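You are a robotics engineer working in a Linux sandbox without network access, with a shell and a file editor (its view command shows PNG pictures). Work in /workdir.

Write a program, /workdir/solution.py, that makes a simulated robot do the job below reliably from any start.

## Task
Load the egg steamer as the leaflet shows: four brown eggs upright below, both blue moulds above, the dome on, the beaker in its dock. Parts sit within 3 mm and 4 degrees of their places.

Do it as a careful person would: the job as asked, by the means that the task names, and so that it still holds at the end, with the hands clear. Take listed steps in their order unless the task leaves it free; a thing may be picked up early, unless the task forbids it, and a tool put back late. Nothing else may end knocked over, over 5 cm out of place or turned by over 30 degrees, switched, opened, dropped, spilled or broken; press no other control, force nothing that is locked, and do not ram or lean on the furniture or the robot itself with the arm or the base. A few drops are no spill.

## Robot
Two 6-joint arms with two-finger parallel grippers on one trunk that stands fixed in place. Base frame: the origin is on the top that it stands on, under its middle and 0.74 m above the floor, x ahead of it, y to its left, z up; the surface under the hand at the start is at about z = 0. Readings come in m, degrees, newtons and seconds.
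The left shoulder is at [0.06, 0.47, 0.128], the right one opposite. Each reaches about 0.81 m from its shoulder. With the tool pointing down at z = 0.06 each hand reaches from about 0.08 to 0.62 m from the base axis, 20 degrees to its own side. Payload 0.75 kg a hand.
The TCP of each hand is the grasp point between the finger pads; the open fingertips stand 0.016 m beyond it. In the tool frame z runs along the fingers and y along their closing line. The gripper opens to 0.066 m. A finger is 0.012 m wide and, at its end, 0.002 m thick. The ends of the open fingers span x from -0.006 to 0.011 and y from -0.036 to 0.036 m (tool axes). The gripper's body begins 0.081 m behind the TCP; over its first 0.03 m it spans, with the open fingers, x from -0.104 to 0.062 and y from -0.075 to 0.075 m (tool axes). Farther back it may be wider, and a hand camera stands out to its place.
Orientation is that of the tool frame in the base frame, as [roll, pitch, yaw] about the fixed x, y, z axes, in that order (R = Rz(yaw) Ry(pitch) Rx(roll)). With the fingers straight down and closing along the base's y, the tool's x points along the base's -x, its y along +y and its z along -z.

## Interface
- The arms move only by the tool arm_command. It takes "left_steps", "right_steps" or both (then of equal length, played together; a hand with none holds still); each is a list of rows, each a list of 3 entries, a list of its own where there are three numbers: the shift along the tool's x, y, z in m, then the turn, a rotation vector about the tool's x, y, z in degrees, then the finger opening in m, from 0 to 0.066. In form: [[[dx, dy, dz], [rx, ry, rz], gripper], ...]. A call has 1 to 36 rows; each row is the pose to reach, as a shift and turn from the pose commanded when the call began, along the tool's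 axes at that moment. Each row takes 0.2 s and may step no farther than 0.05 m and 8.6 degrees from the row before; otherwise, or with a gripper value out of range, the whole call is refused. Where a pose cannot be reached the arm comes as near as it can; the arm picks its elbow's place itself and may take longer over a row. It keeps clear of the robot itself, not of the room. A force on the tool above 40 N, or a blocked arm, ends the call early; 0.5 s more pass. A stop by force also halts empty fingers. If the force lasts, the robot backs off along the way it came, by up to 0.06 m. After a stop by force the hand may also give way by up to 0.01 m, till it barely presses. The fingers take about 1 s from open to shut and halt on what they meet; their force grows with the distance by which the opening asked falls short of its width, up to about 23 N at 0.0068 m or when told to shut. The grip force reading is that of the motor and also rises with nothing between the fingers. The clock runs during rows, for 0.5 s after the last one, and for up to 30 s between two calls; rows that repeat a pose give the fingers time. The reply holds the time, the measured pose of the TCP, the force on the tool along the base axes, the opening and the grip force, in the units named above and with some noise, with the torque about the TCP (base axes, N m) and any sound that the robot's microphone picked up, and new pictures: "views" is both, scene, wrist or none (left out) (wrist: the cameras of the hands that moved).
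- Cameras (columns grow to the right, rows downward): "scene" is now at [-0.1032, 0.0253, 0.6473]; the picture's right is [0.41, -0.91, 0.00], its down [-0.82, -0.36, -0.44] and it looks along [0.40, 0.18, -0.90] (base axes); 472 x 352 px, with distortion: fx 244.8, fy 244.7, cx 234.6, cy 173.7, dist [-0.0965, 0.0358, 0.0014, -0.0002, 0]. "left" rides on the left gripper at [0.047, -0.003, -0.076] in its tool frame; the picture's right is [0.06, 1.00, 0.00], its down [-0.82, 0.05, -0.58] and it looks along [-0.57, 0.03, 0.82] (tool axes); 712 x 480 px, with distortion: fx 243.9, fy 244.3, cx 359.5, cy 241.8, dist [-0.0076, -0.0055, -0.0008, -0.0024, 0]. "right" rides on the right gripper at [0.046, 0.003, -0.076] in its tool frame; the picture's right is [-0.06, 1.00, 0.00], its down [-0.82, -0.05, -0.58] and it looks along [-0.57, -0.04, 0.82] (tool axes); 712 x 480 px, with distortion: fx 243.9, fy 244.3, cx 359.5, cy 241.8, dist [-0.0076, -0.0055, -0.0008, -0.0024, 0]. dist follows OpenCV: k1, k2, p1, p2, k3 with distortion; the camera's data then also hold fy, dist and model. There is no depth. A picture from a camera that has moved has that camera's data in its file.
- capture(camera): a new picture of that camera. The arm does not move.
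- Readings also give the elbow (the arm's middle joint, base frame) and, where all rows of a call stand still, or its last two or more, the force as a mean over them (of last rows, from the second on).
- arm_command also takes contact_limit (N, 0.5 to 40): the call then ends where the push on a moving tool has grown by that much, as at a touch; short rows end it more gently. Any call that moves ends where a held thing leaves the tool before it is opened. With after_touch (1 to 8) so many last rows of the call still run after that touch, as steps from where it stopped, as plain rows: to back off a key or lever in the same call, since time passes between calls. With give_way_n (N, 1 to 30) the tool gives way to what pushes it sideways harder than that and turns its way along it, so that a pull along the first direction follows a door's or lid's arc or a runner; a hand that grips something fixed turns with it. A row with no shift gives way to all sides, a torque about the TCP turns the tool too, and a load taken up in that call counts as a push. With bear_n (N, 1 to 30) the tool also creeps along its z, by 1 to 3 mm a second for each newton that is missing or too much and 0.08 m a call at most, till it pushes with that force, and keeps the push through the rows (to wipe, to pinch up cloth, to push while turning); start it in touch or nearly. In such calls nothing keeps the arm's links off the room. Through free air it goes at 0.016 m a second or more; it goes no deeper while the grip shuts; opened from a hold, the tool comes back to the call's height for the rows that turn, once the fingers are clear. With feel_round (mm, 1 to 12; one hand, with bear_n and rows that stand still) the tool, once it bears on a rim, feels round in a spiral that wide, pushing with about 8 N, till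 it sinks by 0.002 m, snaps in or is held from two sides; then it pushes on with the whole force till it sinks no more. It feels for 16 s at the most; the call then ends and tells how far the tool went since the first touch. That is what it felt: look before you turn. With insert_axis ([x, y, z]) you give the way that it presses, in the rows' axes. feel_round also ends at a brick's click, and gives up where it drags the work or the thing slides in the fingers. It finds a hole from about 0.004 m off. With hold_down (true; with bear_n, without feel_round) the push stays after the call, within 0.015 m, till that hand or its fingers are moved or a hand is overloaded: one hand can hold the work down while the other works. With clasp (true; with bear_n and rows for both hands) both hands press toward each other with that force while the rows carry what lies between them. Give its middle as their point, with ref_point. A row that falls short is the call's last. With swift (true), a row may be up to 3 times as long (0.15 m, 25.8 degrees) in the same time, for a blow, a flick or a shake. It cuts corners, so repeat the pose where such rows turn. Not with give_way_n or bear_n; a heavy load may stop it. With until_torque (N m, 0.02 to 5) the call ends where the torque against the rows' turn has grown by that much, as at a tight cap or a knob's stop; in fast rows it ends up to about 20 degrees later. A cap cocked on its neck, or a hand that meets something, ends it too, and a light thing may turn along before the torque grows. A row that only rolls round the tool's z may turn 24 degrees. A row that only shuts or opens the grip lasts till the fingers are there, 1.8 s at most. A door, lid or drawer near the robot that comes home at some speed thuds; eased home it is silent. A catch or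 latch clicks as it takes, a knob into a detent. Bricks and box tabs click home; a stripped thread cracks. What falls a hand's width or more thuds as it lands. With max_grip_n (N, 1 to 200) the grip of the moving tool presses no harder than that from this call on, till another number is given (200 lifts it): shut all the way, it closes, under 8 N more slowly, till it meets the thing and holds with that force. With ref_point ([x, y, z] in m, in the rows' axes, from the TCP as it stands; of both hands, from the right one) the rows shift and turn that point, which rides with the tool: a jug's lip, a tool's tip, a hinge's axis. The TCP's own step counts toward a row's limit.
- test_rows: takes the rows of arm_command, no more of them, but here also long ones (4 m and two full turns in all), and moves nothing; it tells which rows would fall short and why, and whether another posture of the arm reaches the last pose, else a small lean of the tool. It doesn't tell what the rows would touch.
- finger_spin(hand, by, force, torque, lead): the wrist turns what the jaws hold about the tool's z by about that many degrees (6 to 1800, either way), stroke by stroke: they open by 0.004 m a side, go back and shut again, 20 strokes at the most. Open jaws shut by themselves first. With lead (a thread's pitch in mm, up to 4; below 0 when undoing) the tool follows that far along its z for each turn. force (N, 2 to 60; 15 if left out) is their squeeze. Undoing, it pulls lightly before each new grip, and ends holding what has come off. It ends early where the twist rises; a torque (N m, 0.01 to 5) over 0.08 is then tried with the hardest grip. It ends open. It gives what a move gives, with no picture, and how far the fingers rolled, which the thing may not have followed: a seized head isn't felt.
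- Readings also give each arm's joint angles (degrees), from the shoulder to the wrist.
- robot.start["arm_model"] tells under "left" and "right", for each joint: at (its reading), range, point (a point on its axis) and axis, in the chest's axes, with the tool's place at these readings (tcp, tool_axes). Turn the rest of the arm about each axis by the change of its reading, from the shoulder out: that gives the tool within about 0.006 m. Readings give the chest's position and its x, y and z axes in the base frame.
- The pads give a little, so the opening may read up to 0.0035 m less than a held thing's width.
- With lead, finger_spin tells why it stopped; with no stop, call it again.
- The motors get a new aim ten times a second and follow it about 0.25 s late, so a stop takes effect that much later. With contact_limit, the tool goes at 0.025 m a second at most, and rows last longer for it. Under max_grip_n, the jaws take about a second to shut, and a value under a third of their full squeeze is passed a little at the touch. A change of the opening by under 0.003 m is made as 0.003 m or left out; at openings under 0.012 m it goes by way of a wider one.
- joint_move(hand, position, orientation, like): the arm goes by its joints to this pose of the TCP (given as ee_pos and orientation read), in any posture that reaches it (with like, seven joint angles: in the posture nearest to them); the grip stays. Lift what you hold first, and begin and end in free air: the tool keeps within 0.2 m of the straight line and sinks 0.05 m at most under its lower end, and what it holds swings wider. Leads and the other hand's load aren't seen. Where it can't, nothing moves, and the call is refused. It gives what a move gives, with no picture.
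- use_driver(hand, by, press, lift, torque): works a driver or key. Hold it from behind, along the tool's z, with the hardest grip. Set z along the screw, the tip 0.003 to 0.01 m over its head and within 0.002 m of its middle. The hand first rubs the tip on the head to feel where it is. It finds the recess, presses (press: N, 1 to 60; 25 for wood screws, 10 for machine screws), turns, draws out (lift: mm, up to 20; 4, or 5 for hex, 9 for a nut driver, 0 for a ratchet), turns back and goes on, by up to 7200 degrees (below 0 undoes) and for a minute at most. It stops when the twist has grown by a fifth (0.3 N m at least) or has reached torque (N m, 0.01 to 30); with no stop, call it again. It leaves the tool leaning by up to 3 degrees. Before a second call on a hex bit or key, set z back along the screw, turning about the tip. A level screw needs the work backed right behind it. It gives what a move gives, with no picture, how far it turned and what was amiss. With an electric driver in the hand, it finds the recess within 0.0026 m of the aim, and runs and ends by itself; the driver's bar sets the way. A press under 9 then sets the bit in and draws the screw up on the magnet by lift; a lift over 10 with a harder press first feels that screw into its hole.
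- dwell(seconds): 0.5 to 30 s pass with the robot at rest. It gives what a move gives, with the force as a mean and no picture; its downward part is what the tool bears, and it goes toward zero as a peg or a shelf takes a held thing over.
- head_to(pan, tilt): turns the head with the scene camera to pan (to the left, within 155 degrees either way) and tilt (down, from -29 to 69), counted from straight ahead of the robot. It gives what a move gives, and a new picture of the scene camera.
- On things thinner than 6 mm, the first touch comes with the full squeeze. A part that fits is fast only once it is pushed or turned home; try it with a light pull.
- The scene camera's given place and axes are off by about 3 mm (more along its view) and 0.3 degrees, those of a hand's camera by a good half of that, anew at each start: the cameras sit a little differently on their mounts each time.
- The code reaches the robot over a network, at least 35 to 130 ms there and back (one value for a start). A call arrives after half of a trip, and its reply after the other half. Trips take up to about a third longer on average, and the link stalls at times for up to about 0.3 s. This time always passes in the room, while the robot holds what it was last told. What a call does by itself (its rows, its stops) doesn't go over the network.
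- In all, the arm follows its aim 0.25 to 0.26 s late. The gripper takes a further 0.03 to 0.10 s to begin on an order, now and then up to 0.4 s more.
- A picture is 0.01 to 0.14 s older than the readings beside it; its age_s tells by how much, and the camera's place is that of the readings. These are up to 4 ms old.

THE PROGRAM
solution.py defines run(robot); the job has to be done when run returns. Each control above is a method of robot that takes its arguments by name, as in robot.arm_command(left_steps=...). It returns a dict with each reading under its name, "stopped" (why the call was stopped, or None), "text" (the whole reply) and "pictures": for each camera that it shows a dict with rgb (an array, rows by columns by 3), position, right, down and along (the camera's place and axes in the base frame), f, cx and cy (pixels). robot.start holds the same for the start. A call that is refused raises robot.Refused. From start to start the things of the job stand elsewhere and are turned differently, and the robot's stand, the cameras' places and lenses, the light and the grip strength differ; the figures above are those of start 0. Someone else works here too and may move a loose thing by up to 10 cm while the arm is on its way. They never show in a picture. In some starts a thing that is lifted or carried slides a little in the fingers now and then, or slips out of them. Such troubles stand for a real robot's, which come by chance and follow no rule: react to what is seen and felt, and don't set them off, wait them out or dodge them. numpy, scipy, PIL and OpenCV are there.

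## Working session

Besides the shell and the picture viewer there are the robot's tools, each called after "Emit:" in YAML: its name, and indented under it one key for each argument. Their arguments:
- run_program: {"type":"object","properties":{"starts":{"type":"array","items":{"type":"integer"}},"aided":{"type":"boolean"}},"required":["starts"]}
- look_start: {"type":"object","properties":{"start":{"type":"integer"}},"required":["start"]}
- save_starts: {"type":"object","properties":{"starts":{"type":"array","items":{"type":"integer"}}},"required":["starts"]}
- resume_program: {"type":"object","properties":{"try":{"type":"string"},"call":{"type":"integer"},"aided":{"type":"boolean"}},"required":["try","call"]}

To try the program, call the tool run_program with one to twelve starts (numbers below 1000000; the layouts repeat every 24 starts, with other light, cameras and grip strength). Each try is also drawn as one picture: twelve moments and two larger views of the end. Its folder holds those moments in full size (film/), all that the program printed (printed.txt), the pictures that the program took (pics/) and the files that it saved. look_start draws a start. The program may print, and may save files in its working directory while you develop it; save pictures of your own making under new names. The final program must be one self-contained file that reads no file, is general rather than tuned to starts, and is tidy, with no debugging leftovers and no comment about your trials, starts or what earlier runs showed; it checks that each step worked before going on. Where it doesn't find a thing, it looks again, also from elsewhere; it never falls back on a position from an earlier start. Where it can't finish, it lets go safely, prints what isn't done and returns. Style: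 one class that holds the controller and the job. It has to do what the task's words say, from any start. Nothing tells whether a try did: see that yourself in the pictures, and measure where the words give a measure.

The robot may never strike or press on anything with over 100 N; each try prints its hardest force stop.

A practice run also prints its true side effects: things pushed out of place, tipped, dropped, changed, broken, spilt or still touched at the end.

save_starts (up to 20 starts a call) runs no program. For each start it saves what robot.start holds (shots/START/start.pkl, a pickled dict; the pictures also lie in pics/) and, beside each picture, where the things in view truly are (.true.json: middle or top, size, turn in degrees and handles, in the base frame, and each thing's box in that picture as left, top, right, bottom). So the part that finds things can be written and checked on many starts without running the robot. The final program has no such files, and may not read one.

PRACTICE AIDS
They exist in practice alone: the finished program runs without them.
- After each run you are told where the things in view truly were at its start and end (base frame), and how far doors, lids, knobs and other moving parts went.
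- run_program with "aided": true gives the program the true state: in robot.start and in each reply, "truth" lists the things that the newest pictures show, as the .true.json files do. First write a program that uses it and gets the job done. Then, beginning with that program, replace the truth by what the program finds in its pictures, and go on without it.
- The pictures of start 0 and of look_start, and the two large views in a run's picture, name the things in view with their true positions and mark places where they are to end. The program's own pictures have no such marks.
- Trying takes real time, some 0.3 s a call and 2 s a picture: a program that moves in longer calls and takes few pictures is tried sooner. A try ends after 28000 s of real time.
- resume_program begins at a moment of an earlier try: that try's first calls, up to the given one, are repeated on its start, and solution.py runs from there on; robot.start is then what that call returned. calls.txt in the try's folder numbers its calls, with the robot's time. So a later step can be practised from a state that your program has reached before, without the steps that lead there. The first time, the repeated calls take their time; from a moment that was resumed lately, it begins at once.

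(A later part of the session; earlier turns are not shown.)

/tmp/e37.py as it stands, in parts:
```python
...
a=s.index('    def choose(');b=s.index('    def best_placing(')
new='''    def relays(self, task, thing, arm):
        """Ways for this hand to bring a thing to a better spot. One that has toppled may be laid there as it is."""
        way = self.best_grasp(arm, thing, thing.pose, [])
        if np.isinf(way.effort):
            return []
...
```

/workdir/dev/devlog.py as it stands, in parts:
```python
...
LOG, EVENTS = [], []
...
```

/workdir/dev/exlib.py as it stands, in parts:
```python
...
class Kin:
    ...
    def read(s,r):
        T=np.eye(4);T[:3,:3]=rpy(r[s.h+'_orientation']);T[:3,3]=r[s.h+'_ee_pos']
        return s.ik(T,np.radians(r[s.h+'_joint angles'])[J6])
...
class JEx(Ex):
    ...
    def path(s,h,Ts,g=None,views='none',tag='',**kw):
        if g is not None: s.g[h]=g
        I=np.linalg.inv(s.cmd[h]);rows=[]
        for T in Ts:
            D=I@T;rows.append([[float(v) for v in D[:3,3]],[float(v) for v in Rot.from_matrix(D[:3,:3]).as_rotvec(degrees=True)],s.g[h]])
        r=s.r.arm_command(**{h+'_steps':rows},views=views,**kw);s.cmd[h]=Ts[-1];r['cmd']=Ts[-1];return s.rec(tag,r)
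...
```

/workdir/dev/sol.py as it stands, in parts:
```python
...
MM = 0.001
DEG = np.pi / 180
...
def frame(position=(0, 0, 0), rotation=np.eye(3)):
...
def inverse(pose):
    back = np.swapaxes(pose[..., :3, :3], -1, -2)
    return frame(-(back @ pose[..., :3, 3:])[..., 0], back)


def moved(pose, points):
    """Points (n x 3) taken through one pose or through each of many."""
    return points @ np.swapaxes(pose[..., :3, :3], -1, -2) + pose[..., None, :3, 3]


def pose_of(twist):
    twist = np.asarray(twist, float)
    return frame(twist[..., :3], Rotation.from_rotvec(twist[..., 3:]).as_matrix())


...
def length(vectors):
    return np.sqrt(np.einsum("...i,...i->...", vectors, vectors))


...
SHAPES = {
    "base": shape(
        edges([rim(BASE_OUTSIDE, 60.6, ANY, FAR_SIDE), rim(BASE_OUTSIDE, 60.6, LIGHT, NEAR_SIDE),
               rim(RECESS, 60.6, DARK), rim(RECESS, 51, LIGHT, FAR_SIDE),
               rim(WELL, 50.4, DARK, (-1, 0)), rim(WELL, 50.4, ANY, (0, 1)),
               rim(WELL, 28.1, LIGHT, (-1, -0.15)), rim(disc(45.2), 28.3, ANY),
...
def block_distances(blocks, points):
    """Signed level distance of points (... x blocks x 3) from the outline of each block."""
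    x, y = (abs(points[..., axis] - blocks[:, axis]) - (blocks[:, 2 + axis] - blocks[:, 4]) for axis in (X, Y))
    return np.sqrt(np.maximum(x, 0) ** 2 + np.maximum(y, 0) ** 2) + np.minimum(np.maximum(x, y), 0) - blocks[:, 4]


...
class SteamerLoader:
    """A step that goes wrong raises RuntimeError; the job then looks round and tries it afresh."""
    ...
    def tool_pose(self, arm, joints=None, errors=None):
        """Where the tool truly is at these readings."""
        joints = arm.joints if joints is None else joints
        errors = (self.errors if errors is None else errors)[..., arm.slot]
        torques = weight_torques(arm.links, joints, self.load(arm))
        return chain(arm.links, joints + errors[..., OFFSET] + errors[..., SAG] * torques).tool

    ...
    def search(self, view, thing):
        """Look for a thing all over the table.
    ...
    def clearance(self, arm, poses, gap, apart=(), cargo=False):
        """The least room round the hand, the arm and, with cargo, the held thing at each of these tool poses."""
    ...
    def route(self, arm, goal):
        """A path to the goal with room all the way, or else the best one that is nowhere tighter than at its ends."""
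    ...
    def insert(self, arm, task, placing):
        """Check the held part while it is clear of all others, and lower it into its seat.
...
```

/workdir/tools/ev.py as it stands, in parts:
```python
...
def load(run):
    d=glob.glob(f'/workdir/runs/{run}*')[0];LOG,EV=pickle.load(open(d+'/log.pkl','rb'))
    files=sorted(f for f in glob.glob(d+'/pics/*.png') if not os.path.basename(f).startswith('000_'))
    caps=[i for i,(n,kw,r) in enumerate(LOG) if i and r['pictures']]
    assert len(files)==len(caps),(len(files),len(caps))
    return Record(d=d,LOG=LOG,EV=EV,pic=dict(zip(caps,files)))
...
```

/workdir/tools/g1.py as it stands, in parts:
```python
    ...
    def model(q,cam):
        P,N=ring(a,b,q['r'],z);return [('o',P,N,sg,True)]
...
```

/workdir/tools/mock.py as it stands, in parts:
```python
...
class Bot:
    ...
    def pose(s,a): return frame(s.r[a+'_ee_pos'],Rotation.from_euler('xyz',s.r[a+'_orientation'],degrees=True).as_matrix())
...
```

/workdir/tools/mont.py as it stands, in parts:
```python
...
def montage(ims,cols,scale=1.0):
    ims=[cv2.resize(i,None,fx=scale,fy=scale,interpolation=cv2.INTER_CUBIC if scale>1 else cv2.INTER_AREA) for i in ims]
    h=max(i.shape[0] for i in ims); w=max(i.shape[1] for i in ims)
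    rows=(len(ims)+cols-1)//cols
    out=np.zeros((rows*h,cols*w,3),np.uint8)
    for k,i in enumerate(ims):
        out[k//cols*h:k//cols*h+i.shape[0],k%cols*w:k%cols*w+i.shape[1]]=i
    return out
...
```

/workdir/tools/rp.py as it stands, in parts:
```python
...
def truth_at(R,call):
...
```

```bash
cd /workdir/tools; cat ev.py | head -40; cat > /tmp/s50.py <<'E'
import sys; sys.path.insert(0,'/workdir/tools')
from rp import *
import glob,os,re
for d in sorted(glob.glob('/workdir/runs/0[2-4]*')):
    if not os.path.exists(d+'/log.pkl'): continue
    txt=open(d+'/calls.txt').read() if os.path.exists(d+'/calls.txt') else ''
    pr=open(d+'/printed.txt').read() if os.path.exists(d+'/printed.txt') else ''
    if 'left the tool' not in pr: continue
    try: R=load(os.path.basename(d))
    except Exception as e: print(d,e); continue
    tr=open(d+'/trace.txt').read().splitlines() if os.path.exists(d+'/trace.txt') else []
    for i,(n,kw,r) in enumerate(R.LOG):
        if r.get('stopped') and 'left the tool' in r['stopped']:
            arm='left' if 'left_steps' in kw else 'right'
            takes=[l for l in tr if ' TAKE ' in l and 'STANCE' not in l and int(l[1:].split()[0])<=i]
            kind=takes[-1].split()[4] if takes else '?'
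            heard=[str(x[2].get('heard')) for x in R.LOG[i:i+2] if x[2].get('heard')]
            print(os.path.basename(d),i,kind,arm,np.array(r[arm+'_ee_pos'])*1e3,re.search(r'row \d+',r['stopped']).group(),'of',len(kw[arm+'_steps']),heard)
E
python /tmp/s50.py | cut -c1-200
```

```text
"""ev.py RUN call[:kind|full] ... -> v/a.png"""
from dv import *
import glob,sol,os;sys.modules['solution']=sol
def load(run):
    d=glob.glob(f'/workdir/runs/{run}*')[0];LOG,EV=pickle.load(open(d+'/log.pkl','rb'))
    files=sorted(f for f in glob.glob(d+'/pics/*.png') if not os.path.basename(f).startswith('000_'))
    caps=[i for i,(n,kw,r) in enumerate(LOG) if i and r['pictures']]
    assert len(files)==len(caps),(len(files),len(caps))
    return Record(d=d,LOG=LOG,EV=EV,pic=dict(zip(caps,files)))
def get_view(R,call):
    n,kw,r=R.LOG[call];cam,p=next(iter(r['pictures'].items()))
    v=view_of({**p,'rgb':cv2.imread(R.pic[call])[:,:,::-1].copy()});v.as_read=camera_as_read(p)
    if cam!='scene':
        r=next(x[2] for x in R.LOG[call::-1] if cam+'_ee_pos' in x[2])
        T=frame(r[cam+'_ee_pos'],Rotation.from_euler('xyz',r[cam+'_orientation'],degrees=True).as_matrix())
        mask_bodies(v,[moved(inverse(v.as_read)@T,b) for b in hand_bodies(r[cam+'_finger_gap'])[:2]],7)
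    return v
def blk(e,pose): return [(inverse(P)@pose,SHAPES[k].solids) for k,P in e['others'] if len(SHAPES[k].solids)]
if __name__=='__main__':
    R=load(sys.argv[1]);ims=[];W=int(os.environ.get('W',620))
    for a in sys.argv[2:]:
        call,kind=(a.split(':')+[''])[:2];call=int(call);v=get_view(R,call);items=[]
        for e in R.EV:
            if e['ev']=='measure' and e['call']==call and kind in('',e['kind']):
                P=e['fits'][-1].pose if e['fits'] else e['guess'];items.append((e['kind'],P,blk(e,P)))
        im=overlay(v,items,3,'auto' if kind and items else None);s=min(W/im.shape[1],W*.75/im.shape[0]);im=cv2.resize(im,None,fx=s,fy=s,interpolation=cv2.INTER_AREA)
        cv2.putText(im,a,(3,14),0,.5,(0,255,255),1);ims.append(im)
    cv2.imwrite('/workdir/v/a.png',montage(ims,min(len(ims),1280//W)))
020_start8 114 egg left [313.5 193.7 133.3] row 8 of 10 []
021_start3 143 egg left [122.6 -91.6  72.2] row 4 of 4 []
025_start10 232 tier left [356.3  35.9 143.3] row 5 of 20 []
025_start18 76 rack left [308.4 496.9  81.5] row 1 of 3 []
026_start21 246 mould left [391.9 113.8 139.9] row 4 of 4 []
027_start33 87 egg left [139.7  75.1 134. ] row 6 of 16 ['crash']
030_start35 45 rack left [413.7 411.3 168.1] row 6 of 17 []
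030_start35 83 egg left [240.5 249.2  74.1] row 4 of 4 []
032_start12 124 tier left [428.7 -71.  116.1] row 4 of 4 []
033_start49 38 pan left [244.6 375.9  56.6] row 4 of 4 []
034_start55 66 egg left [ 58.6 113.6  69.5] row 4 of 4 []
034_start59 229 mould left [384.1 283.7 138.6] row 3 of 3 []
034_start62 146 egg left [257.5 252.5  70. ] row 4 of 4 []
036_start51 83 egg left [152.8  57.8  61.2] row 4 of 4 []
037_start62 77 egg left [111.9  33.8  59.8] row 4 of 4 []
037_start64 326 egg left [459.1 162.6 109.4] row 4 of 4 []
037_start66 351 mould right [260.4   1.7  60.2] row 8 of 18 []
038_start68 87 egg left [244.9   8.9 103.5] row 8 of 19 []
038_start70 283 egg left [296.2 -58.7  72.6] row 4 of 4 []
040_start85 21 pan left [299.3 365.7 127.7] row 6 of 18 []
044_start66 155 egg left [314.3  72.1  73.9] row 4 of 4 []
044_start92 134 egg left [368.2 174.6 142.5] row 15 of 27 []
044_start96 81 egg left [103.8  96.3  74.2] row 4 of 4 []
044_start97 142 egg left [268.6  96.6  80. ] row 14 of 31 []
044_start98 181 tier left [426.7 179.7 213.8] row 14 of 23 []
046_start26 82 egg left [129.6 -94.2  68.1] row 4 of 4 []
047_start102 87 egg left [186.9 121.9  91.8] row 12 of 24 ['crash']
047_start105 24 pan left [280.7 306.5 130.4] row 5 of 13 []
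047_start107 227 mould left [381.5 282.1 137.9] row 4 of 4 []
047_start82 157 egg left [311.9 110.5  83.4] row 9 of 21 []
047_start82 187 egg left [180.1  97.   87.1] row 8 of 22 ['crash']
```

```bash
cd /workdir/tools; cat > /tmp/s51.py <<'E'
import sys; sys.path.insert(0,'/workdir/tools')
from rp import *
import glob,os,re
def path_of(R,call):
    n,kw,r=R.LOG[call];arm='left' if 'left_steps' in kw else 'right'
    p=next(x[2] for x in R.LOG[call-1::-1] if arm+'_ee_pos' in x[2])
    T=frame(p[arm+'_ee_pos'],Rotation.from_euler('xyz',p[arm+'_orientation'],degrees=True).as_matrix())
    return np.array([(T@pose_of(np.r_[row[0],np.array(row[1])*DEG]))[:3,3] for row in kw[arm+'_steps']]),np.array(r[arm+'_ee_pos'])
ims=[]
for run,call in [('047_start82',157),('047_start82',187),('047_start102',87),('044_start97',142)]:
    R=load(run);P,e=path_of(R,call);T=truth_at(R,call-1)
    im=np.full((520,520,3),255,np.uint8);f=lambda p:(int(420-p[1]*1000),int(510-p[0]*1000))
    for k,L in T.items():
        for t in L:
            if k in('leaflet',):continue
            r=int(SHAPES[k].radius*1000*(0.8 if SHAPES[k].period else 1));cv2.circle(im,f(t['centre']),r,(120,120,120),1);cv2.putText(im,k,f(t['centre']),0,.35,(0,0,0))
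    for i,p in enumerate(P):
        cv2.circle(im,f(p),2,(0,0,255),-1)
        if i%2==0: cv2.putText(im,f'{p[2]*1e3-39:.0f}',(f(p)[0]+4,f(p)[1]+10),0,.35,(200,0,0))
    cv2.circle(im,f(e),6,(0,160,0),2);cv2.putText(im,f'{run} {call}',(3,14),0,.5,(0,0,0))
    ims.append(im)
cv2.imwrite('/workdir/v/a.png',montage(ims,2))
E
python /tmp/s51.py
```

```text
(no output)
```

View /workdir/v/a.png

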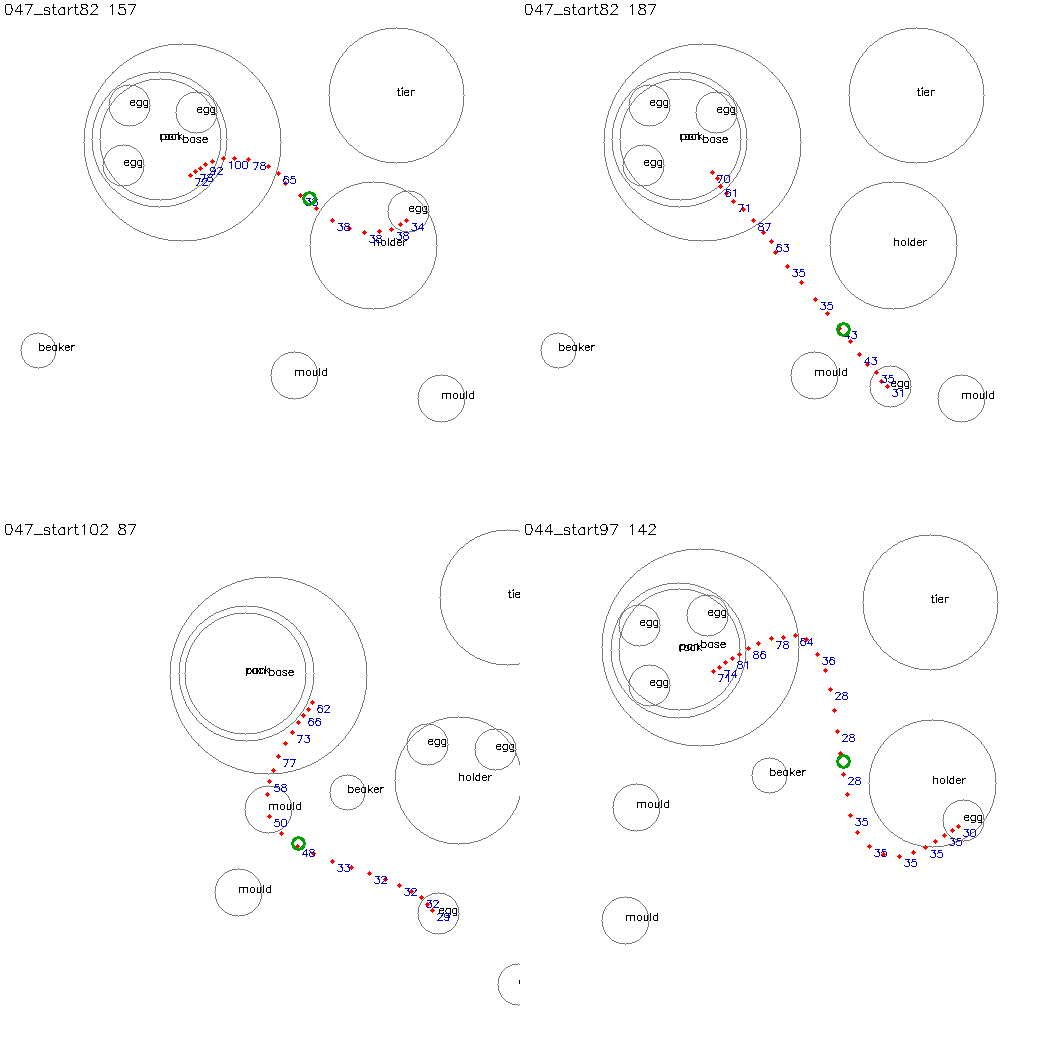

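```bash
cd /workdir; cat dev/src/p1_geometry.py | sed -n 95,214p; grep -n "def skin_of" -A22 dev/src/p2_shapes.py; grep -n "def shape" -A32 dev/src/p2_shapes.py
```

```text
    return np.arccos(np.clip(pose[..., Z, Z], -1, 1))


def wrapped(angle, period=2 * np.pi):
    return (angle + period / 2) % period - period / 2


def length(vectors):
    return np.sqrt(np.einsum("...i,...i->...", vectors, vectors))


def unit(vectors):
    return vectors / (length(vectors)[..., None] + 1e-12)


def grid(*axes):
    return np.stack(np.meshgrid(*axes, indexing="ij"), -1).reshape(-1, len(axes)).astype(float)


def adjoint(pose):
    """Takes twists from a pose's own frame to the frame that the pose is given in."""
    rotation = pose[:3, :3]
    return np.block([[rotation, np.cross(pose[:3, 3], rotation.T).T], [np.zeros((3, 3)), rotation]])


def seen_from(pose, covariance):
    """The covariance of a twist, taken into the frame of this pose."""
    change = adjoint(inverse(pose))
    return change @ covariance @ change.T


def spread(shift, turn, rise=None, tilt=None):
    """Covariance of a twist from standard deviations in millimetres and degrees."""
    rise = shift if rise is None else rise
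    tilt = turn if tilt is None else tilt
    return np.diag(np.r_[shift * MM, shift * MM, rise * MM, tilt * DEG, tilt * DEG, turn * DEG] ** 2)


# ---------------------------------------------------------------------------- arm kinematics

JOINTS = [0, 1, 3, 4, 5, 6]
LINK_MASSES = (0.8, 1.1, 1.1)
REACH = 0.588


def links_of(model, chest):
    """Link sizes and joint ranges from the robot's own description of an arm."""
    points = np.array(model["point"])[JOINTS] + chest
    waist = np.arctan2(-model["axis"][1][X], model["axis"][1][Y])
    upper = (about(Z, waist) @ about(Y, model["at"][1] * DEG)).T @ (points[2] - points[1])
    return Record(shoulder=points[1], upper=upper * [1, 0, 1], fore=length(points[4] - points[2]),
                  hand=length(np.array(model["tcp"]) + chest - points[4]),
                  limits=np.array(model["range"])[JOINTS] * DEG)


def chain(links, joints):
    """The tool's pose, the upper arm's crook, the elbow, the wrist and the joints' axes at these joint angles."""
    rotations = [np.eye(3)]
    axes = (Z, Y, Y, Z, Y, Z)
    for index, axis in enumerate(axes):
        rotations.append(rotations[-1] @ about(axis, joints[..., index]))
    elbow = links.shoulder + rotations[2] @ links.upper
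    wrist = elbow + links.fore * rotations[3][..., Z]
    return Record(tool=frame(wrist + links.hand * rotations[6][..., Z], rotations[6]), elbow=elbow, wrist=wrist,
                  crook=links.shoulder + links.upper[Z] * rotations[2][..., Z],
                  axes=[rotation[..., axis] for rotation, axis in zip(rotations[1:], axes)])


def joints_for(links, tool):
    """Joint angles, elbow up, that give these tool poses."""
    wrist = tool[..., :3, 3] - links.hand * tool[..., :3, Z] - links.shoulder
    upper, span = length(links.upper), length(wrist)
    bend = np.arccos(np.clip((span ** 2 - upper ** 2 - links.fore ** 2) / (2 * upper * links.fore), -1, 1))
    slope = (np.arctan2(length(wrist[..., :2]), wrist[..., Z])
             - np.arctan2(links.fore * np.sin(bend), upper + links.fore * np.cos(bend)))
    crook = np.arctan2(links.upper[X], links.upper[Z])
    waist = np.arctan2(wrist[..., Y], wrist[..., X])
    rest = np.swapaxes(about(Z, waist) @ about(Y, slope + bend), -1, -2) @ tool[..., :3, :3]
    return np.stack([waist, slope - crook, bend + crook, np.arctan2(rest[..., Y, Z], rest[..., X, Z]), lean(rest),
                     np.arctan2(rest[..., Z, Y], -rest[..., Z, X])], -1)


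def within_reach(links, path, left_limit):
    """The path, drawn in where the wrist wouldn't reach, and pushed out where the crook would lean beyond the limit."""
    wrist = path[:, :3, 3] - links.hand * path[:, :3, Z] - links.shoulder
    level, outward = length(wrist[:, :2]), unit(wrist * [1, 1, 0])
    leaning = (left_limit - links.shoulder[Y]) / links.upper[Z] / np.maximum(-outward[:, Y], 0.01)
    elbow = about(Y, -np.arcsin(np.minimum(leaning, 0.9))) @ links.upper
    nearest = elbow[:, X] + np.sqrt(np.maximum(links.fore ** 2 - (wrist - elbow)[:, Z] ** 2, 0))
    farthest = np.sqrt(np.maximum(REACH ** 2 - wrist[:, Z] ** 2, 0))
    return frame(outward * (np.clip(level, nearest, farthest) - level)[:, None]) @ path


def within_limits(links, path):
    """Whether the joints can follow a path without a jump and keep off the ends of their ranges."""
    joints = joints_for(links, path)
    margins = np.minimum(joints - links.limits[:, 0], links.limits[:, 1] - joints)
    return (margins > np.minimum(margins[0], 6 * DEG) - DEG).all() and abs(np.diff(joints, axis=0)).max() < 35 * DEG


def pointing(yaw, pitch=0.0):
    """A hand pointing down; yaw turns its front from the base's x, pitch swings its fingers to the front."""
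    return frame(rotation=about(Z, yaw) @ about(Y, np.pi - np.asarray(pitch)))


def weight_torques(links, joints, load=0.0):
    """Torque (N m) that the arm's weight and a load (kg) at the TCP put on each joint."""
    arm = chain(links, joints)
    tcp = arm.tool[..., :3, 3]
    weights = [(1, LINK_MASSES[0], links.shoulder + 0.66 * (arm.elbow - links.shoulder)),
               (2, LINK_MASSES[1], (arm.elbow + arm.wrist) / 2),
               (5, LINK_MASSES[2], arm.wrist + 0.4 * (tcp - arm.wrist)), (5, load, tcp)]
    pivots = [links.shoulder, links.shoulder, arm.elbow, arm.wrist, arm.wrist, arm.wrist]
    torques = []
    for index, (axis, pivot) in enumerate(zip(arm.axes, pivots)):
        moment = sum(9.81 * mass * (centre - pivot) for last, mass, centre in weights if last >= index)
        torques.append(axis[..., Y] * moment[..., X] - axis[..., X] * moment[..., Y])
    return np.stack(torques, -1)


75:def shape(near, far=None, solids=(), glass=(), patches=(), period=0.0, mass=0.05, nod=0.0, lying=()):
76-    """Near and far are the edges that show from close by, and from high above and afar.
77-
78-    Solids hide what lies behind them and glass doesn't. A period of 0 marks a round thing.
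79-    Nod is how far (degrees) a picture may deceive about its lean toward the camera.
80-    For a thing that may topple, lying lists its tilts and the heights of its middle then.
81-    """
82-    blocks = np.array([*solids, *glass])
83-    middle = frame((0, 0, blocks[:, 6].max() / 2))
84-    toppled = [frame((0, 0, height * MM), about(Z, turn * DEG) @ about(Y, tilt * DEG)) @ inverse(middle)
85-               for tilt, height in lying for turn in range(0, 360, 45)]
86-    return Record(near=near, far=far or near, solids=blocks[:len(solids)], blocks=blocks, patches=patches,
87-                  middle=middle, toppled=toppled, period=period * DEG, mass=mass, nod=nod * DEG,
88-                  height=blocks[:, 6].max(),
89-                  radius=(length(blocks[:, :2]) + length(blocks[:, 2:4] - blocks[:, 4:5]) + blocks[:, 4]).max(),
90-                  skin=np.vstack([outline(*block[2:5] / MM, z / MM, block[:2] / MM, step=15)[0]
91-                                  for block in blocks for z in block[5:7]]))
92-
93-
94-BASE_OUTSIDE, RECESS, WELL = (79, 73, 33), (72.85, 66.85, 27), (64.7, 58.7, 18.7)
95-TRAY, TIER_INSIDE = (71, 65, 25.2), (68.05, 62.05, 22.3)
96-PAN, PAN_INSIDE, DOME = (62.5, 56.5, 16.7), (59.9, 53.9, 14.1), (67, 61, 21)
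97-DOCK = (103.6, 0)
98-RACK_HOLES = list(itertools.product((-34, 34), (-30, 30)))
99-HOLDER_HOLES = list(itertools.product((-34, 34), (-34, 34)))
100-TIER_RINGS = [(-36, 0), (36, 0)]
101-EGG_LEVELS = [(disc(21.65 * np.sqrt(1 - up ** 2) * (1 + 0.07 * up + 0.025 * up ** 2)), 28 + 28 * up)
102-              for up in np.sin(np.linspace(-1.52, 1.52, 40))]
103-BEAKER_LEVELS = [(disc(15), 0), (disc(18.1), 60)]
104-DOME_KNOB = [(disc(14), 51.7), (disc(14), 63.5), (disc(11), 67)]
105-HOLDER = (61, 61, 14)
106-LEAFLET_SLOPE = 0.506
107-
```

```bash
cd /workdir; sed -n 1,74p dev/src/p2_shapes.py; sed -n 107,261p dev/src/p2_shapes.py
```

```text
# ---------------------------------------------------------------------------- shapes

# How the colour changes when an edge is crossed from the inside to the outside.
DARK, LIGHT, WARM, BLUE, ANY = (1, 1, 1), (-1, -1, -1), (-1, 0, 1), (1, 0, -1), (0, 0, 0)
# Which part of a rim makes an edge: the range of the cosine between its outward way and the camera.
ALL_ROUND, FAR_SIDE, NEAR_SIDE = (-1, 1), (-1, -0.03), (0.12, 1)
SOLID = 1000

# Colours against the table's, as logarithms of red/green, blue/green and green: mean and deviation.
COLOURS = {
    "table": ((0.0, 0.0, -0.1), (0.03, 0.035, 0.2)),
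    "cream": ((0.13, -0.2, -0.1), (0.04, 0.07, 0.3)),
    "paper": ((0.115, -0.1, 0.0), (0.03, 0.03, 0.25)),
    "steel": ((0.13, -0.08, -0.7), (0.035, 0.035, 0.6)),
    "grey": ((0.02, -0.025, -0.82), (0.03, 0.03, 0.24)),
    "teal": ((-0.045, -0.015, -0.62), (0.03, 0.03, 0.18)),
    "black": ((0.06, -0.03, -1.6), (0.1, 0.1, 0.35)),
    "shell": ((0.45, -0.52, -0.3), (0.09, 0.09, 0.35)),
    "brown": ((0.47, -0.54, -0.38), (0.08, 0.08, 0.3)),
    "wood": ((0.31, -0.44, -0.19), (0.05, 0.06, 0.25)),
    "yolk or blue": (((0.15, -0.57, 0.15), (-0.5, 0.39, -0.85)), ((0.09, 0.18, 0.16), (0.1, 0.06, 0.4))),
    "amber": ((0.45, -1.05, -0.6), (0.18, 0.42, 0.5)),
}
# What a colour has to be told from, if not just the table.
RIVALS = {"table": [], "brown": ["table", "wood"]}


def outline(half_x, half_y, corner, z, at=(0, 0), step=5.0):
    """Points round a level rounded rectangle, and the outward way at each."""
    points, outward = [], []
    corners = np.array([(1, 1), (-1, 1), (-1, -1), (1, -1), (1, 1)]) * (half_x - corner, half_y - corner)
    for side, (first, second) in enumerate(zip(corners, corners[1:])):
        count = max(6, round(corner * np.pi / 2 / step))
        straight = round(length(second - first) / step)
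        angles = (side + np.r_[(np.arange(count) + 0.5) / count, np.ones(straight)]) * np.pi / 2
        share = np.r_[np.zeros(count), (np.arange(straight) + 0.5) / max(straight, 1)]
        outward.append(np.c_[np.cos(angles), np.sin(angles), 0 * angles])
        points.append(np.c_[first + share[:, None] * (second - first) + at, 0 * angles + z] + corner * outward[-1])
    return np.vstack(points) * MM, np.vstack(outward)


def disc(radius):
    return radius, radius, radius


def rim(size, z, tint, facing=ALL_ROUND, at=(0, 0)):
    """Rows of point, outward way, tint and facing range for an edge that lies level in the part."""
    points, outward = outline(*size, z, at)
    return np.c_[points, outward, np.tile(tint + facing, (len(points), 1))]


def body(levels, tint):
    """A convex body through these (size, z) levels, of which the silhouette is seen."""
    return np.vstack([outline(*size, z, step=1.5)[0] for size, z in levels]), tint


def solid(size, bottom, top, wall=SOLID, at=(0, 0)):
    """An upright rounded block, or a tube if it has a wall."""
    return np.array([*at, *size, bottom, top, wall]) * MM


def patch(colour, points, weight=1.0):
    """Points that show a colour or, with a weight below zero, don't."""
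    return colour, np.array(points, float) * MM, weight


def ring(size, z, at=(0, 0)):
    return outline(*size, z, at, step=20)[0] / MM


def edges(rims=(), bodies=()):
    return Record(rims=np.vstack([np.zeros((0, 11)), *rims]), bodies=bodies)




def leaflet_points(across, heights):
    return np.array([(LEAFLET_SLOPE * z, y, z) for y, z in grid(across, heights)])


SHAPES = {
    "base": shape(
        edges([rim(BASE_OUTSIDE, 60.6, ANY, FAR_SIDE), rim(BASE_OUTSIDE, 60.6, LIGHT, NEAR_SIDE),
               rim(RECESS, 60.6, DARK), rim(RECESS, 51, LIGHT, FAR_SIDE),
               rim(WELL, 50.4, DARK, (-1, 0)), rim(WELL, 50.4, ANY, (0, 1)),
               rim(WELL, 28.1, LIGHT, (-1, -0.15)), rim(disc(45.2), 28.3, ANY),
               rim(disc(20.85), 27.7, ANY, at=DOCK), rim(disc(16.95), 27.7, DARK, at=DOCK)]),
        edges([rim(BASE_OUTSIDE, 60.6, LIGHT, NEAR_SIDE), rim(disc(45.2), 28.3, BLUE),
               rim(disc(15), 27.7, DARK, at=DOCK), rim(disc(20.9), 0, WARM, NEAR_SIDE, DOCK)],
              [body([(BASE_OUTSIDE, 0), (BASE_OUTSIDE, 60.6)], ANY)]),
        solids=[solid(BASE_OUTSIDE, 50.4, 60.6, 6), solid(BASE_OUTSIDE, 28, 50.4, 14.3), solid(BASE_OUTSIDE, 0, 28),
                solid(disc(21), 0, 27.7, 4, DOCK)],
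        patches=[patch("cream", ring((76, 70, 30), 61)), patch("cream", ring((62, 56, 18), 51)),
                 patch("paper", ring(disc(25), 29.3), 0.4), patch("cream", ring(disc(15), 22, DOCK), 1.5),
                 patch("cream", ring((150, 100, 50), 15, (10, 0)), -0.5)],
        period=360),
    "pan": shape(
        edges([rim(PAN, 19, ANY), rim(PAN_INSIDE, 18.85, ANY), rim(PAN_INSIDE, 4.1, ANY, (-1, -0.2))]),
        edges([], [body([(PAN, 0), (PAN, 19)], ANY)]),
        solids=[solid(PAN, 3, 19, 2.7), solid(PAN, 0, 3)],
        patches=[patch("steel", ring((52, 46, 10), 12)), patch("steel", ring(disc(25), 12), 0.5),
                 patch("steel", ring((76, 70, 25), 10), -1)],
        period=180, mass=0.1),
    "rack": shape(
        edges([rim(TRAY, 3.8, ANY, (-1, 0)), rim(TRAY, 0.2, ANY, (0, 1))]
              + [rim(disc(19), z, tint, side, at) for at in RACK_HOLES
                 for z, tint, side in ((3.8, ANY, (0, 1)), (4.1, DARK, (-1, -0.25)), (0.4, ANY, (-1, 0)))]),
        edges([rim(TRAY, 2, ANY)] + [rim(disc(18.3), 2, ANY, at=at) for at in RACK_HOLES]),
        solids=[solid(TRAY, -0.3, 0), solid(disc(6), 4, 36), solid(disc(8), 36, 50)],
        glass=[solid(TRAY, 0, 4)],
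        patches=[patch("grey", ring((64, 58, 20), 3)), patch("grey", ring((30, 3, 3), 3), 0.4),
                 patch("grey", np.vstack([ring(disc(7), 2, at)[::4] for at in RACK_HOLES]), -1),
                 patch("grey", ring((82, 76, 32), 0), -0.5)],
        period=180),
    "tier": shape(
        edges([rim(TRAY, 63, DARK, FAR_SIDE), rim(TIER_INSIDE, 63, DARK, (-1, -0.15)),
               rim(TIER_INSIDE, 56.5, LIGHT, (-1, -0.3))]
              + [rim(disc(20.05), 60.85, DARK, (-1, -0.15), at) for at in TIER_RINGS]
              + [rim(disc(22.45), 60.85, LIGHT, (0.15, 1), at) for at in TIER_RINGS]
              + [rim(disc(22.45), 56.4, DARK, (0.4, 1), at) for at in TIER_RINGS]
              + [rim((25.25, 1.85, 1.85), 55.8, DARK, (-1, -0.1), (0, y)) for y in (-48, -40, -32, 32, 40, 48)]),
        edges([rim(disc(20), 58, ANY, at=at) for at in TIER_RINGS], [body([(TRAY, 0), (TRAY, 63)], DARK)]),
        solids=[solid(TRAY, 53, 55.8), solid(TRAY, 55.8, 63, 2.9), solid(disc(6.5), 55.8, 89)],
        glass=[solid(TRAY, 0, 53, 3)],
        patches=[patch("grey", ring((62, 56, 18), 62)), patch("grey", ring((34, 26, 10), 60)),
                 patch("grey", ring((84, 78, 34), 62), -0.7)],
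        period=180, mass=0.12),
    "dome": shape(
        edges([rim((64, 58, 18), 0, ANY, (-1, -0.2))], [body([(DOME, 0), (DOME, 43)], ANY), body(DOME_KNOB, DARK)]),
        edges([], [body([(DOME, 0), (DOME, 42)], ANY), body(DOME_KNOB, DARK)]),
        solids=[solid(disc(7), 45, 51), solid(disc(14), 51, 67)],
        glass=[solid(DOME, 0, 45)],
        patches=[patch("teal", ring((56, 50, 15), 25)), patch("black", ring(disc(6), 60), 0.7),
                 patch("teal", ring((88, 82, 32), 25), -0.5)],
        period=180, mass=0.09),
    "egg": shape(
        edges([], [body(EGG_LEVELS, WARM)]),
        solids=[solid(disc(14.5), 0, 8), solid(disc(19), 8, 16), solid(disc(21.7), 16, 46), solid(disc(17), 46, 56)],
        patches=[patch("shell", np.vstack([ring(disc(13), 28)[::2], ring(disc(5), 38)[::6], ring(disc(5), 18)[::6]])),
                 patch("brown", ring(disc(32), 28), -0.6)],
        mass=0.06, nod=4, lying=[(102, 22), (45, 21)]),
    "mould": shape(
        edges([rim(disc(21.8), 30, WARM, (0, 1)), rim(disc(21.7), 28.5, WARM, (-1, 0))],
              [body([(disc(18.3), 0), (disc(24.05), 30)], BLUE)]),
        edges([rim(disc(21), 29, WARM), rim(disc(18), 0, DARK, (0.25, 1))]),
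        solids=[solid(disc(17), 0, 12), solid(disc(24), 24, 27), solid(disc(24), 27, 30, 2)],
        glass=[solid(disc(22), 10, 24)],
        patches=[patch("yolk or blue", ring(disc(13), 28)), patch("yolk or blue", ring(disc(34), 20), -0.6)],
        mass=0.04, lying=[(79, 20.8)]),
    "beaker": shape(
        edges([rim(disc(15), 60, DARK), rim(disc(18.1), 60, LIGHT, (0.2, 1)), rim(disc(12.5), 4, BLUE)],
              [body(BEAKER_LEVELS, WARM)]),
        edges([rim(disc(13), 60, DARK)], [body(BEAKER_LEVELS, WARM)]),
        solids=[solid(disc(16), 0, 30, 3), solid(disc(18), 30, 60, 3)],
        patches=[patch("amber", np.vstack([ring(disc(9), z)[::3] for z in (15, 35, 55)])),
                 patch("amber", ring(disc(36), 35), -0.5)],
        mass=0.02, lying=[(87, 16.6)]),
    "holder": shape(
        edges([rim(HOLDER, 19, WARM, FAR_SIDE), rim(HOLDER, 0, WARM, NEAR_SIDE)]
              + [rim(disc(19), 19, DARK, FAR_SIDE, at) for at in HOLDER_HOLES]),
        solids=[solid(HOLDER, 0, 19)],
        patches=[patch("wood", ring((56, 56, 14), 19)), patch("wood", ring((72, 72, 20), 12), -1),
                 patch("wood", np.vstack([grid([0], range(-50, 51, 10), [19]), grid(range(-50, 51, 10), [0], [19])]))],
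        period=90),
    "leaflet": shape(
        edges([], [(leaflet_points((-210, 210), (0, 265)) * MM, ANY)]),
        glass=[solid((150, 210, 1), 0, z + 24, at=(150 + LEAFLET_SLOPE * z, 0)) for z in range(0, 265, 24)],
        patches=[patch("paper", leaflet_points(range(-200, 201, 40), range(10, 260, 40))),
                 patch("paper", leaflet_points((-228, 228), range(10, 260, 20)), -0.5),
                 patch("paper", grid([-15], range(-200, 201, 20), [0]), -0.5)],
        period=360),
}
MAST = np.array([solid(disc(53), 0, 40), solid(disc(42), 40, 85), solid(disc(32), 85, 200, at=(-10, 0)),
                 solid(disc(34), 200, 400, at=(-35, 0)), solid(disc(38), 400, 600, at=(-80, 0)),
                 solid(disc(90), 580, 800, at=(-130, 0))])
TURRET = np.array([solid(disc(104), 0, 25), solid(disc(68), 25, 165), solid((70, 50, 10), 0, 65, at=(-140, 0))])


def block_distances(blocks, points):
    """Signed level distance of points (... x blocks x 3) from the outline of each block."""
    x, y = (abs(points[..., axis] - blocks[:, axis]) - (blocks[:, 2 + axis] - blocks[:, 4]) for axis in (X, Y))
    return np.sqrt(np.maximum(x, 0) ** 2 + np.maximum(y, 0) ** 2) + np.minimum(np.maximum(x, y), 0) - blocks[:, 4]


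def distance_from(blocks, points):
    """Signed distance of points from the nearest of the blocks."""
    points = points[..., None, :]
    level = block_distances(blocks, points)
    level = np.maximum(level, -level - blocks[:, 7])
    upright = np.maximum(blocks[:, 5] - points[..., Z], points[..., Z] - blocks[:, 6])
    outside = np.sqrt(np.maximum(level, 0) ** 2 + np.maximum(upright, 0) ** 2)
    return (outside + np.minimum(np.maximum(level, upright), 0)).min(-1)


def hidden_by(blocks, points, eye, margin):
    """Whether the blocks, grown by the margin, stand between each of the points and the eye."""
    points = points[:, None]
    sight = eye - points
    climb = np.where(abs(sight[..., Z]) < 1e-6, 1e-6, sight[..., Z])
    ends = np.stack([blocks[:, 5] - points[..., Z], blocks[:, 6] - points[..., Z]]) / climb
    first, last = np.maximum(ends.min(0), 1.5 * MM / length(sight)), np.minimum(ends.max(0), 1)
    nearest = ((blocks[:, :2] - points[..., :2]) * sight[..., :2]).sum(-1) / (length(sight[..., :2]) ** 2 + 1e-12)
    shares = np.stack([first, (first + last) / 2, last, np.clip(nearest, first, last)])
    level = block_distances(blocks, points + shares[..., None] * sight)
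    return ((first < last) & (level.min(0) < margin) & (level.max(0) > -blocks[:, 7] - margin)).any(-1)


def hand_bodies(gap):
    """Corner points, in the tool's frame, of the two fingers and of the other bodies of a hand."""
    sections = [(16, -6, 6, 2), (-30, -21, 18, 23), (-46, -29, 28, 26), (-70, -29, 24, 32)]
    finger = np.vstack([grid((back, front), (0, thick), [z]) for z, back, front, thick in sections]) * MM
    finger[:, Y] += gap / 2
    boxes = [grid((-30, 30), (-75, 75), (-111, -81)), grid((20, 62), (-22, 22), (-115, -72)),
             grid((-104, -20), (-32, 32), (-150, -85)), grid((-36, 36), (-36, 36), (-235, -111))]
    return [finger, finger * [1, -1, 1]] + [box * MM for box in boxes]


def hand_points(gap):
    """Points on the hand's surface, and how much room each should have beyond that of the fingers."""
    left, right, *boxes = hand_bodies(gap)
    corners = np.reshape([left, right], (2, -1, 4, 3))
    rings = np.concatenate([corners, (corners + corners[:, :, [1, 3, 0, 2]]) / 2], 2)
    fingers = np.vstack([(rings[:, level] + share * (rings[:, level + 1] - rings[:, level])).reshape(-1, 3)
                         for level, count in enumerate((7, 2, 3)) for share in np.arange(count) / count])
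    rest = np.vstack([grid(*(np.linspace(low, high, 2 + int((high - low) / 0.036)) for low, high in box[[0, -1]].T))
                      for box in boxes])
    return np.vstack([fingers, rest]), np.r_[np.zeros(len(fingers)), np.full(len(rest), 6 * MM)]
```

```bash
cd /workdir; cat > tools/carry.py <<'E'
"""carry.py: replan recorded egg carries; how much of the way would a fall be high"""
from rp import *
import glob,os,pickle,time
def cases():
    out=[]
    for d in sorted(glob.glob('/workdir/runs/04[047]*')):
        R=load(os.path.basename(d));tr=open(d+'/trace.txt').read().splitlines()
        for l in tr:
            if ' PUT ' in l and ' egg ' in l:
                c=int(l[1:].split()[0]);mv=next((e for e in R.EV if e['ev']=='move' and e['call']>c),None)
                f=[e for e in R.EV if e['ev']=='fit' and e['call']<=c and e['held']]
                if mv and f: out.append(dict(run=os.path.basename(d),call=c,start=R.LOG[0][2],mv=mv,fit={k:v for k,v in f[-1].items() if k!='fit'}))
    return out
if not os.path.exists('/tmp/carry.pkl'): pickle.dump(cases(),open('/tmp/carry.pkl','wb'))
C=pickle.load(open('/tmp/carry.pkl','rb'))
def setup(c):
    bot=Record(start=c['start'],Refused=Exception);j=SteamerLoader(bot);f=c['fit'];j.errors=f['errors'].copy()
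    arm=j.arms[f['arm']=='right'];arm.joints=c['mv']['before'][0];arm.gap=f['gap'];arm.opening=0;j.table_edge=0.75
    for k,P in f['others']:
        t=next(t for t in j.things if t.kind==k and t.lost);t.pose=P;t.lost=False
    t=next(t for t in j.things if t.kind=='egg' and t.lost);t.lost=False;arm.held=t;t.holder=arm;t.pose=inverse(j.tool_pose(arm))@f['place']
    return j,arm
def falls(j,arm,path):
    path=np.concatenate([[j.tool_pose(arm)],path]);p=(path@arm.held.pose@arm.held.model.middle)[:,:3,3]
    s=np.r_[0,np.cumsum(length(np.diff(p,axis=0)))];u=np.arange(0,s[-1],MM);p=np.stack([np.interp(u,s,x) for x in p.T],-1)
    floor=np.zeros(len(p))
    for t in j.things:
        if not t.lost and not t.holder and t.kind in('base','tier','holder','dome'):
            under=block_distances(t.model.blocks,moved(inverse(t.pose),p)[:,None])<0
            floor=np.maximum(floor,(under*(t.pose[Z,3]+t.model.blocks[:,6])).max(-1))
    return p,p[:,Z]-0.028-floor
if __name__=='__main__':
    rows=[];t0=time.time();ims=[]
    for i,c in enumerate(C[::int(os.environ.get('N',2))]):
        j,arm=setup(c)
        try: path=j.route(arm,c['mv']['goal'])
        except RuntimeError as e: print(c['run'],c['call'],e);continue
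        p,f=falls(j,arm,path);room=j.clearance(arm,path,arm.gap,cargo=True)
        rows.append((len(f),(f>.040).sum(),(f>.045).sum(),np.median(f)*1e3,room.min()*1e3))
        if os.environ.get('V'): print(i,c['run'],c['call'],np.round(rows[-1]))
        if str(i) in os.environ.get('SHOW','').split(','):
            im=np.full((420,420,3),255,np.uint8);g=lambda p:(int(340-p[1]*750),int(410-p[0]*750))
            for t in j.things:
                if not t.lost and not t.holder and t.kind!='leaflet':
                    for q in moved(t.pose,t.model.skin): cv2.circle(im,g(q),0,(90,90,90),1)
            for k,(q,h) in enumerate(zip(p,f)):
                cv2.circle(im,g(q),1,(0,0,255) if h>.042 else (0,160,0),-1)
                if k%40==0: cv2.putText(im,f'{q[2]*1e3-28:.0f}',(g(q)[0]+4,g(q)[1]+10),0,.35,(200,0,0))
            cv2.putText(im,f'{i}',(3,14),0,.5,(0,0,0));ims.append(im)
    if ims: cv2.imwrite('/workdir/v/a.png',montage(ims,3))
    rows=np.array(rows);print(len(rows),'length, >40, >45, median fall, room',rows.mean(0).round(1),'cpu each',round((time.time()-t0)/len(rows),2))
E
cd tools; V=1 python carry.py | cut -c1-80 | awk 'NR%3==1 || /length/'
```

```text
0 040_start74 66 [423. 317. 146.  41.  16.]
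3 040_start75 125 [494. 268. 226.  43.  15.]
6 040_start77 76 [315. 237.  94.  40.  16.]
9 040_start78 125 [607. 446. 256.  41.  10.]
12 040_start80 65 [314. 215. 128.  40.  15.]
15 040_start81 94 [381. 135. 107.  40.  16.]
18 040_start82 145 [259.  65.  59.  23.  13.]
21 040_start84 94 [315. 133.  98.  29.  15.]
24 040_start85 146 [505. 447.  93.  40.  17.]
27 044_start66 80 [348. 265. 228.  56.  15.]
30 044_start76 123 [408. 341. 309.  56.  16.]
33 044_start82 74 [408. 333. 101.  40.  16.]
36 044_start86 131 [498. 232. 172.  40.  20.]
39 044_start88 144 [393. 250. 220.  50.  13.]
42 044_start96 96 [329. 205.  73.  41.  15.]
45 044_start96 331 [460. 277. 149.  42.  14.]
48 044_start98 68 [429. 274. 227.  47.  16.]
51 044_start99 125 [356. 158. 114.  40.  21.]
54 047_start101 74 [356. 249. 217.  49.  16.]
57 047_start103 97 [323. 224. 212.  54.  13.]
60 047_start104 151 [184.  92.  75.  40.  13.]
63 047_start105 253 [384. 139. 110.  39.  15.]
66 047_start107 96 [392. 320.  96.  41.  16.]
69 047_start108 153 [334. 184.  71.  42.  13.]
72 047_start110 93 [344. 194. 164.  43.  16.]
75 047_start82 156 [298. 141. 102.  37.  13.]
76 length, >40, >45, median fall, room [356.2 212.  147.1  42.1  15.4] cpu each 
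```

```bash
cd /workdir; sed -n 1,94p dev/src/p1_geometry.py; grep -n "^def arc" -B8 -A22 dev/src/*.py | cut -d- -f3- | cut -c1-140
```

```text
"""Load the egg steamer in the leaflet's order: pan, rack, eggs, tier, moulds, dome, beaker.

Things are found by their colours and measured by fitting their outlines to the pictures. One Kalman
filter takes all these fits and keeps the places of the things together with the errors of the arms'
readings and of the cameras' mounts. Grasps and paths are chosen for reach and clearance. Every
part is looked at before it is taken, while it is held and after it is put in.

Lengths are in metres and angles in radians, except in the tables of shapes (millimetres).
A pose is a 4 x 4 matrix; a twist is a shift followed by a rotation vector.
"""
import itertools
from types import SimpleNamespace as Record

import cv2
import numpy as np
from scipy.spatial.transform import Rotation

MM = 0.001
DEG = np.pi / 180
X, Y, Z = range(3)


# ---------------------------------------------------------------------------- geometry

def about(axis, angle):
    """Rotation matrices about a coordinate axis."""
    angle = np.asarray(angle, float)
    i, j = (axis + 1) % 3, (axis + 2) % 3
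    rotation = np.zeros(angle.shape + (3, 3))
    rotation[..., axis, axis] = 1
    rotation[..., i, i] = rotation[..., j, j] = np.cos(angle)
    rotation[..., j, i] = np.sin(angle)
    rotation[..., i, j] = -np.sin(angle)
    return rotation


def frame(position=(0, 0, 0), rotation=np.eye(3)):
    position = np.asarray(position, float)
    pose = np.zeros(np.broadcast_shapes(position.shape[:-1], rotation.shape[:-2]) + (4, 4))
    pose[..., :3, :3] = rotation
    pose[..., :3, 3] = position
    pose[..., 3, 3] = 1
    return pose


def spin(angle):
    return frame(rotation=about(Z, angle))


def raised(pose, height):
    return frame((0, 0, height)) @ pose


def upward(pose, height):
    """Poses on the way straight up."""
    return frame(np.linspace(0, 1, 2 + int(height / 0.012))[:, None] * (0, 0, height)) @ pose


def arc(start, goal, turn, bulges):
    """Poses from one to another that turn by so much about the upright and bulge sideways, early and late."""
    rest = twist_of(inverse(spin(turn) @ start) @ goal) * [0, 0, 0, 1, 1, 1]
    line = (goal - start)[:3, 3]
    count = max((length(line) + np.abs(bulges).sum()) / 0.015, abs(turn) / (6 * DEG), length(rest) / (6 * DEG))
    shares = np.linspace(0, 1, 2 + int(count))[:, None]
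    aside = 4 * shares * (1 - shares) * ((1 - shares) * bulges[0] + shares * bulges[1])
    poses = spin(turn * shares[:, 0]) @ start @ pose_of(shares * rest)
    poses[:, :3, 3] = start[:3, 3] + shares * line + aside * unit(np.cross((0, 0, 1), line))
    return poses


def inverse(pose):
    back = np.swapaxes(pose[..., :3, :3], -1, -2)
    return frame(-(back @ pose[..., :3, 3:])[..., 0], back)


def moved(pose, points):
    """Points (n x 3) taken through one pose or through each of many."""
    return points @ np.swapaxes(pose[..., :3, :3], -1, -2) + pose[..., None, :3, 3]


def pose_of(twist):
    twist = np.asarray(twist, float)
    return frame(twist[..., :3], Rotation.from_rotvec(twist[..., 3:]).as_matrix())


def twist_of(pose):
    return np.concatenate([pose[..., :3, 3], Rotation.from_matrix(pose[..., :3, :3]).as_rotvec()], -1)


def heading(pose):
    return np.arctan2(pose[..., Y, X], pose[..., X, X])


def lean(pose):
    return frame((0, 0, height)) @ pose


def upward(pose, height):
    """Poses on the way straight up."""
    return frame(np.linspace(0, 1, 2 + int(height / 0.012))[:, None] * (0, 0, height)) @ pose


dev/src/p1_geometry.py:59:def arc(start, goal, turn, bulges):
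    """Poses from one to another that turn by so much about the upright and bulge sideways, early and late."""
    rest = twist_of(inverse(spin(turn) @ start) @ goal) * [0, 0, 0, 1, 1, 1]
    line = (goal - start)[:3, 3]
    count = max((length(line) + np.abs(bulges).sum()) / 0.015, abs(turn) / (6 * DEG), length(rest) / (6 * DEG))
    shares = np.linspace(0, 1, 2 + int(count))[:, None]
    aside = 4 * shares * (1 - shares) * ((1 - shares) * bulges[0] + shares * bulges[1])
    poses = spin(turn * shares[:, 0]) @ start @ pose_of(shares * rest)
    poses[:, :3, 3] = start[:3, 3] + shares * line + aside * unit(np.cross((0, 0, 1), line))
    return poses


def inverse(pose):
    back = np.swapaxes(pose[..., :3, :3], -1, -2)
    return frame(-(back @ pose[..., :3, 3:])[..., 0], back)


def moved(pose, points):
    """Points (n x 3) taken through one pose or through each of many."""
    return points @ np.swapaxes(pose[..., :3, :3], -1, -2) + pose[..., None, :3, 3]


def pose_of(twist):
```

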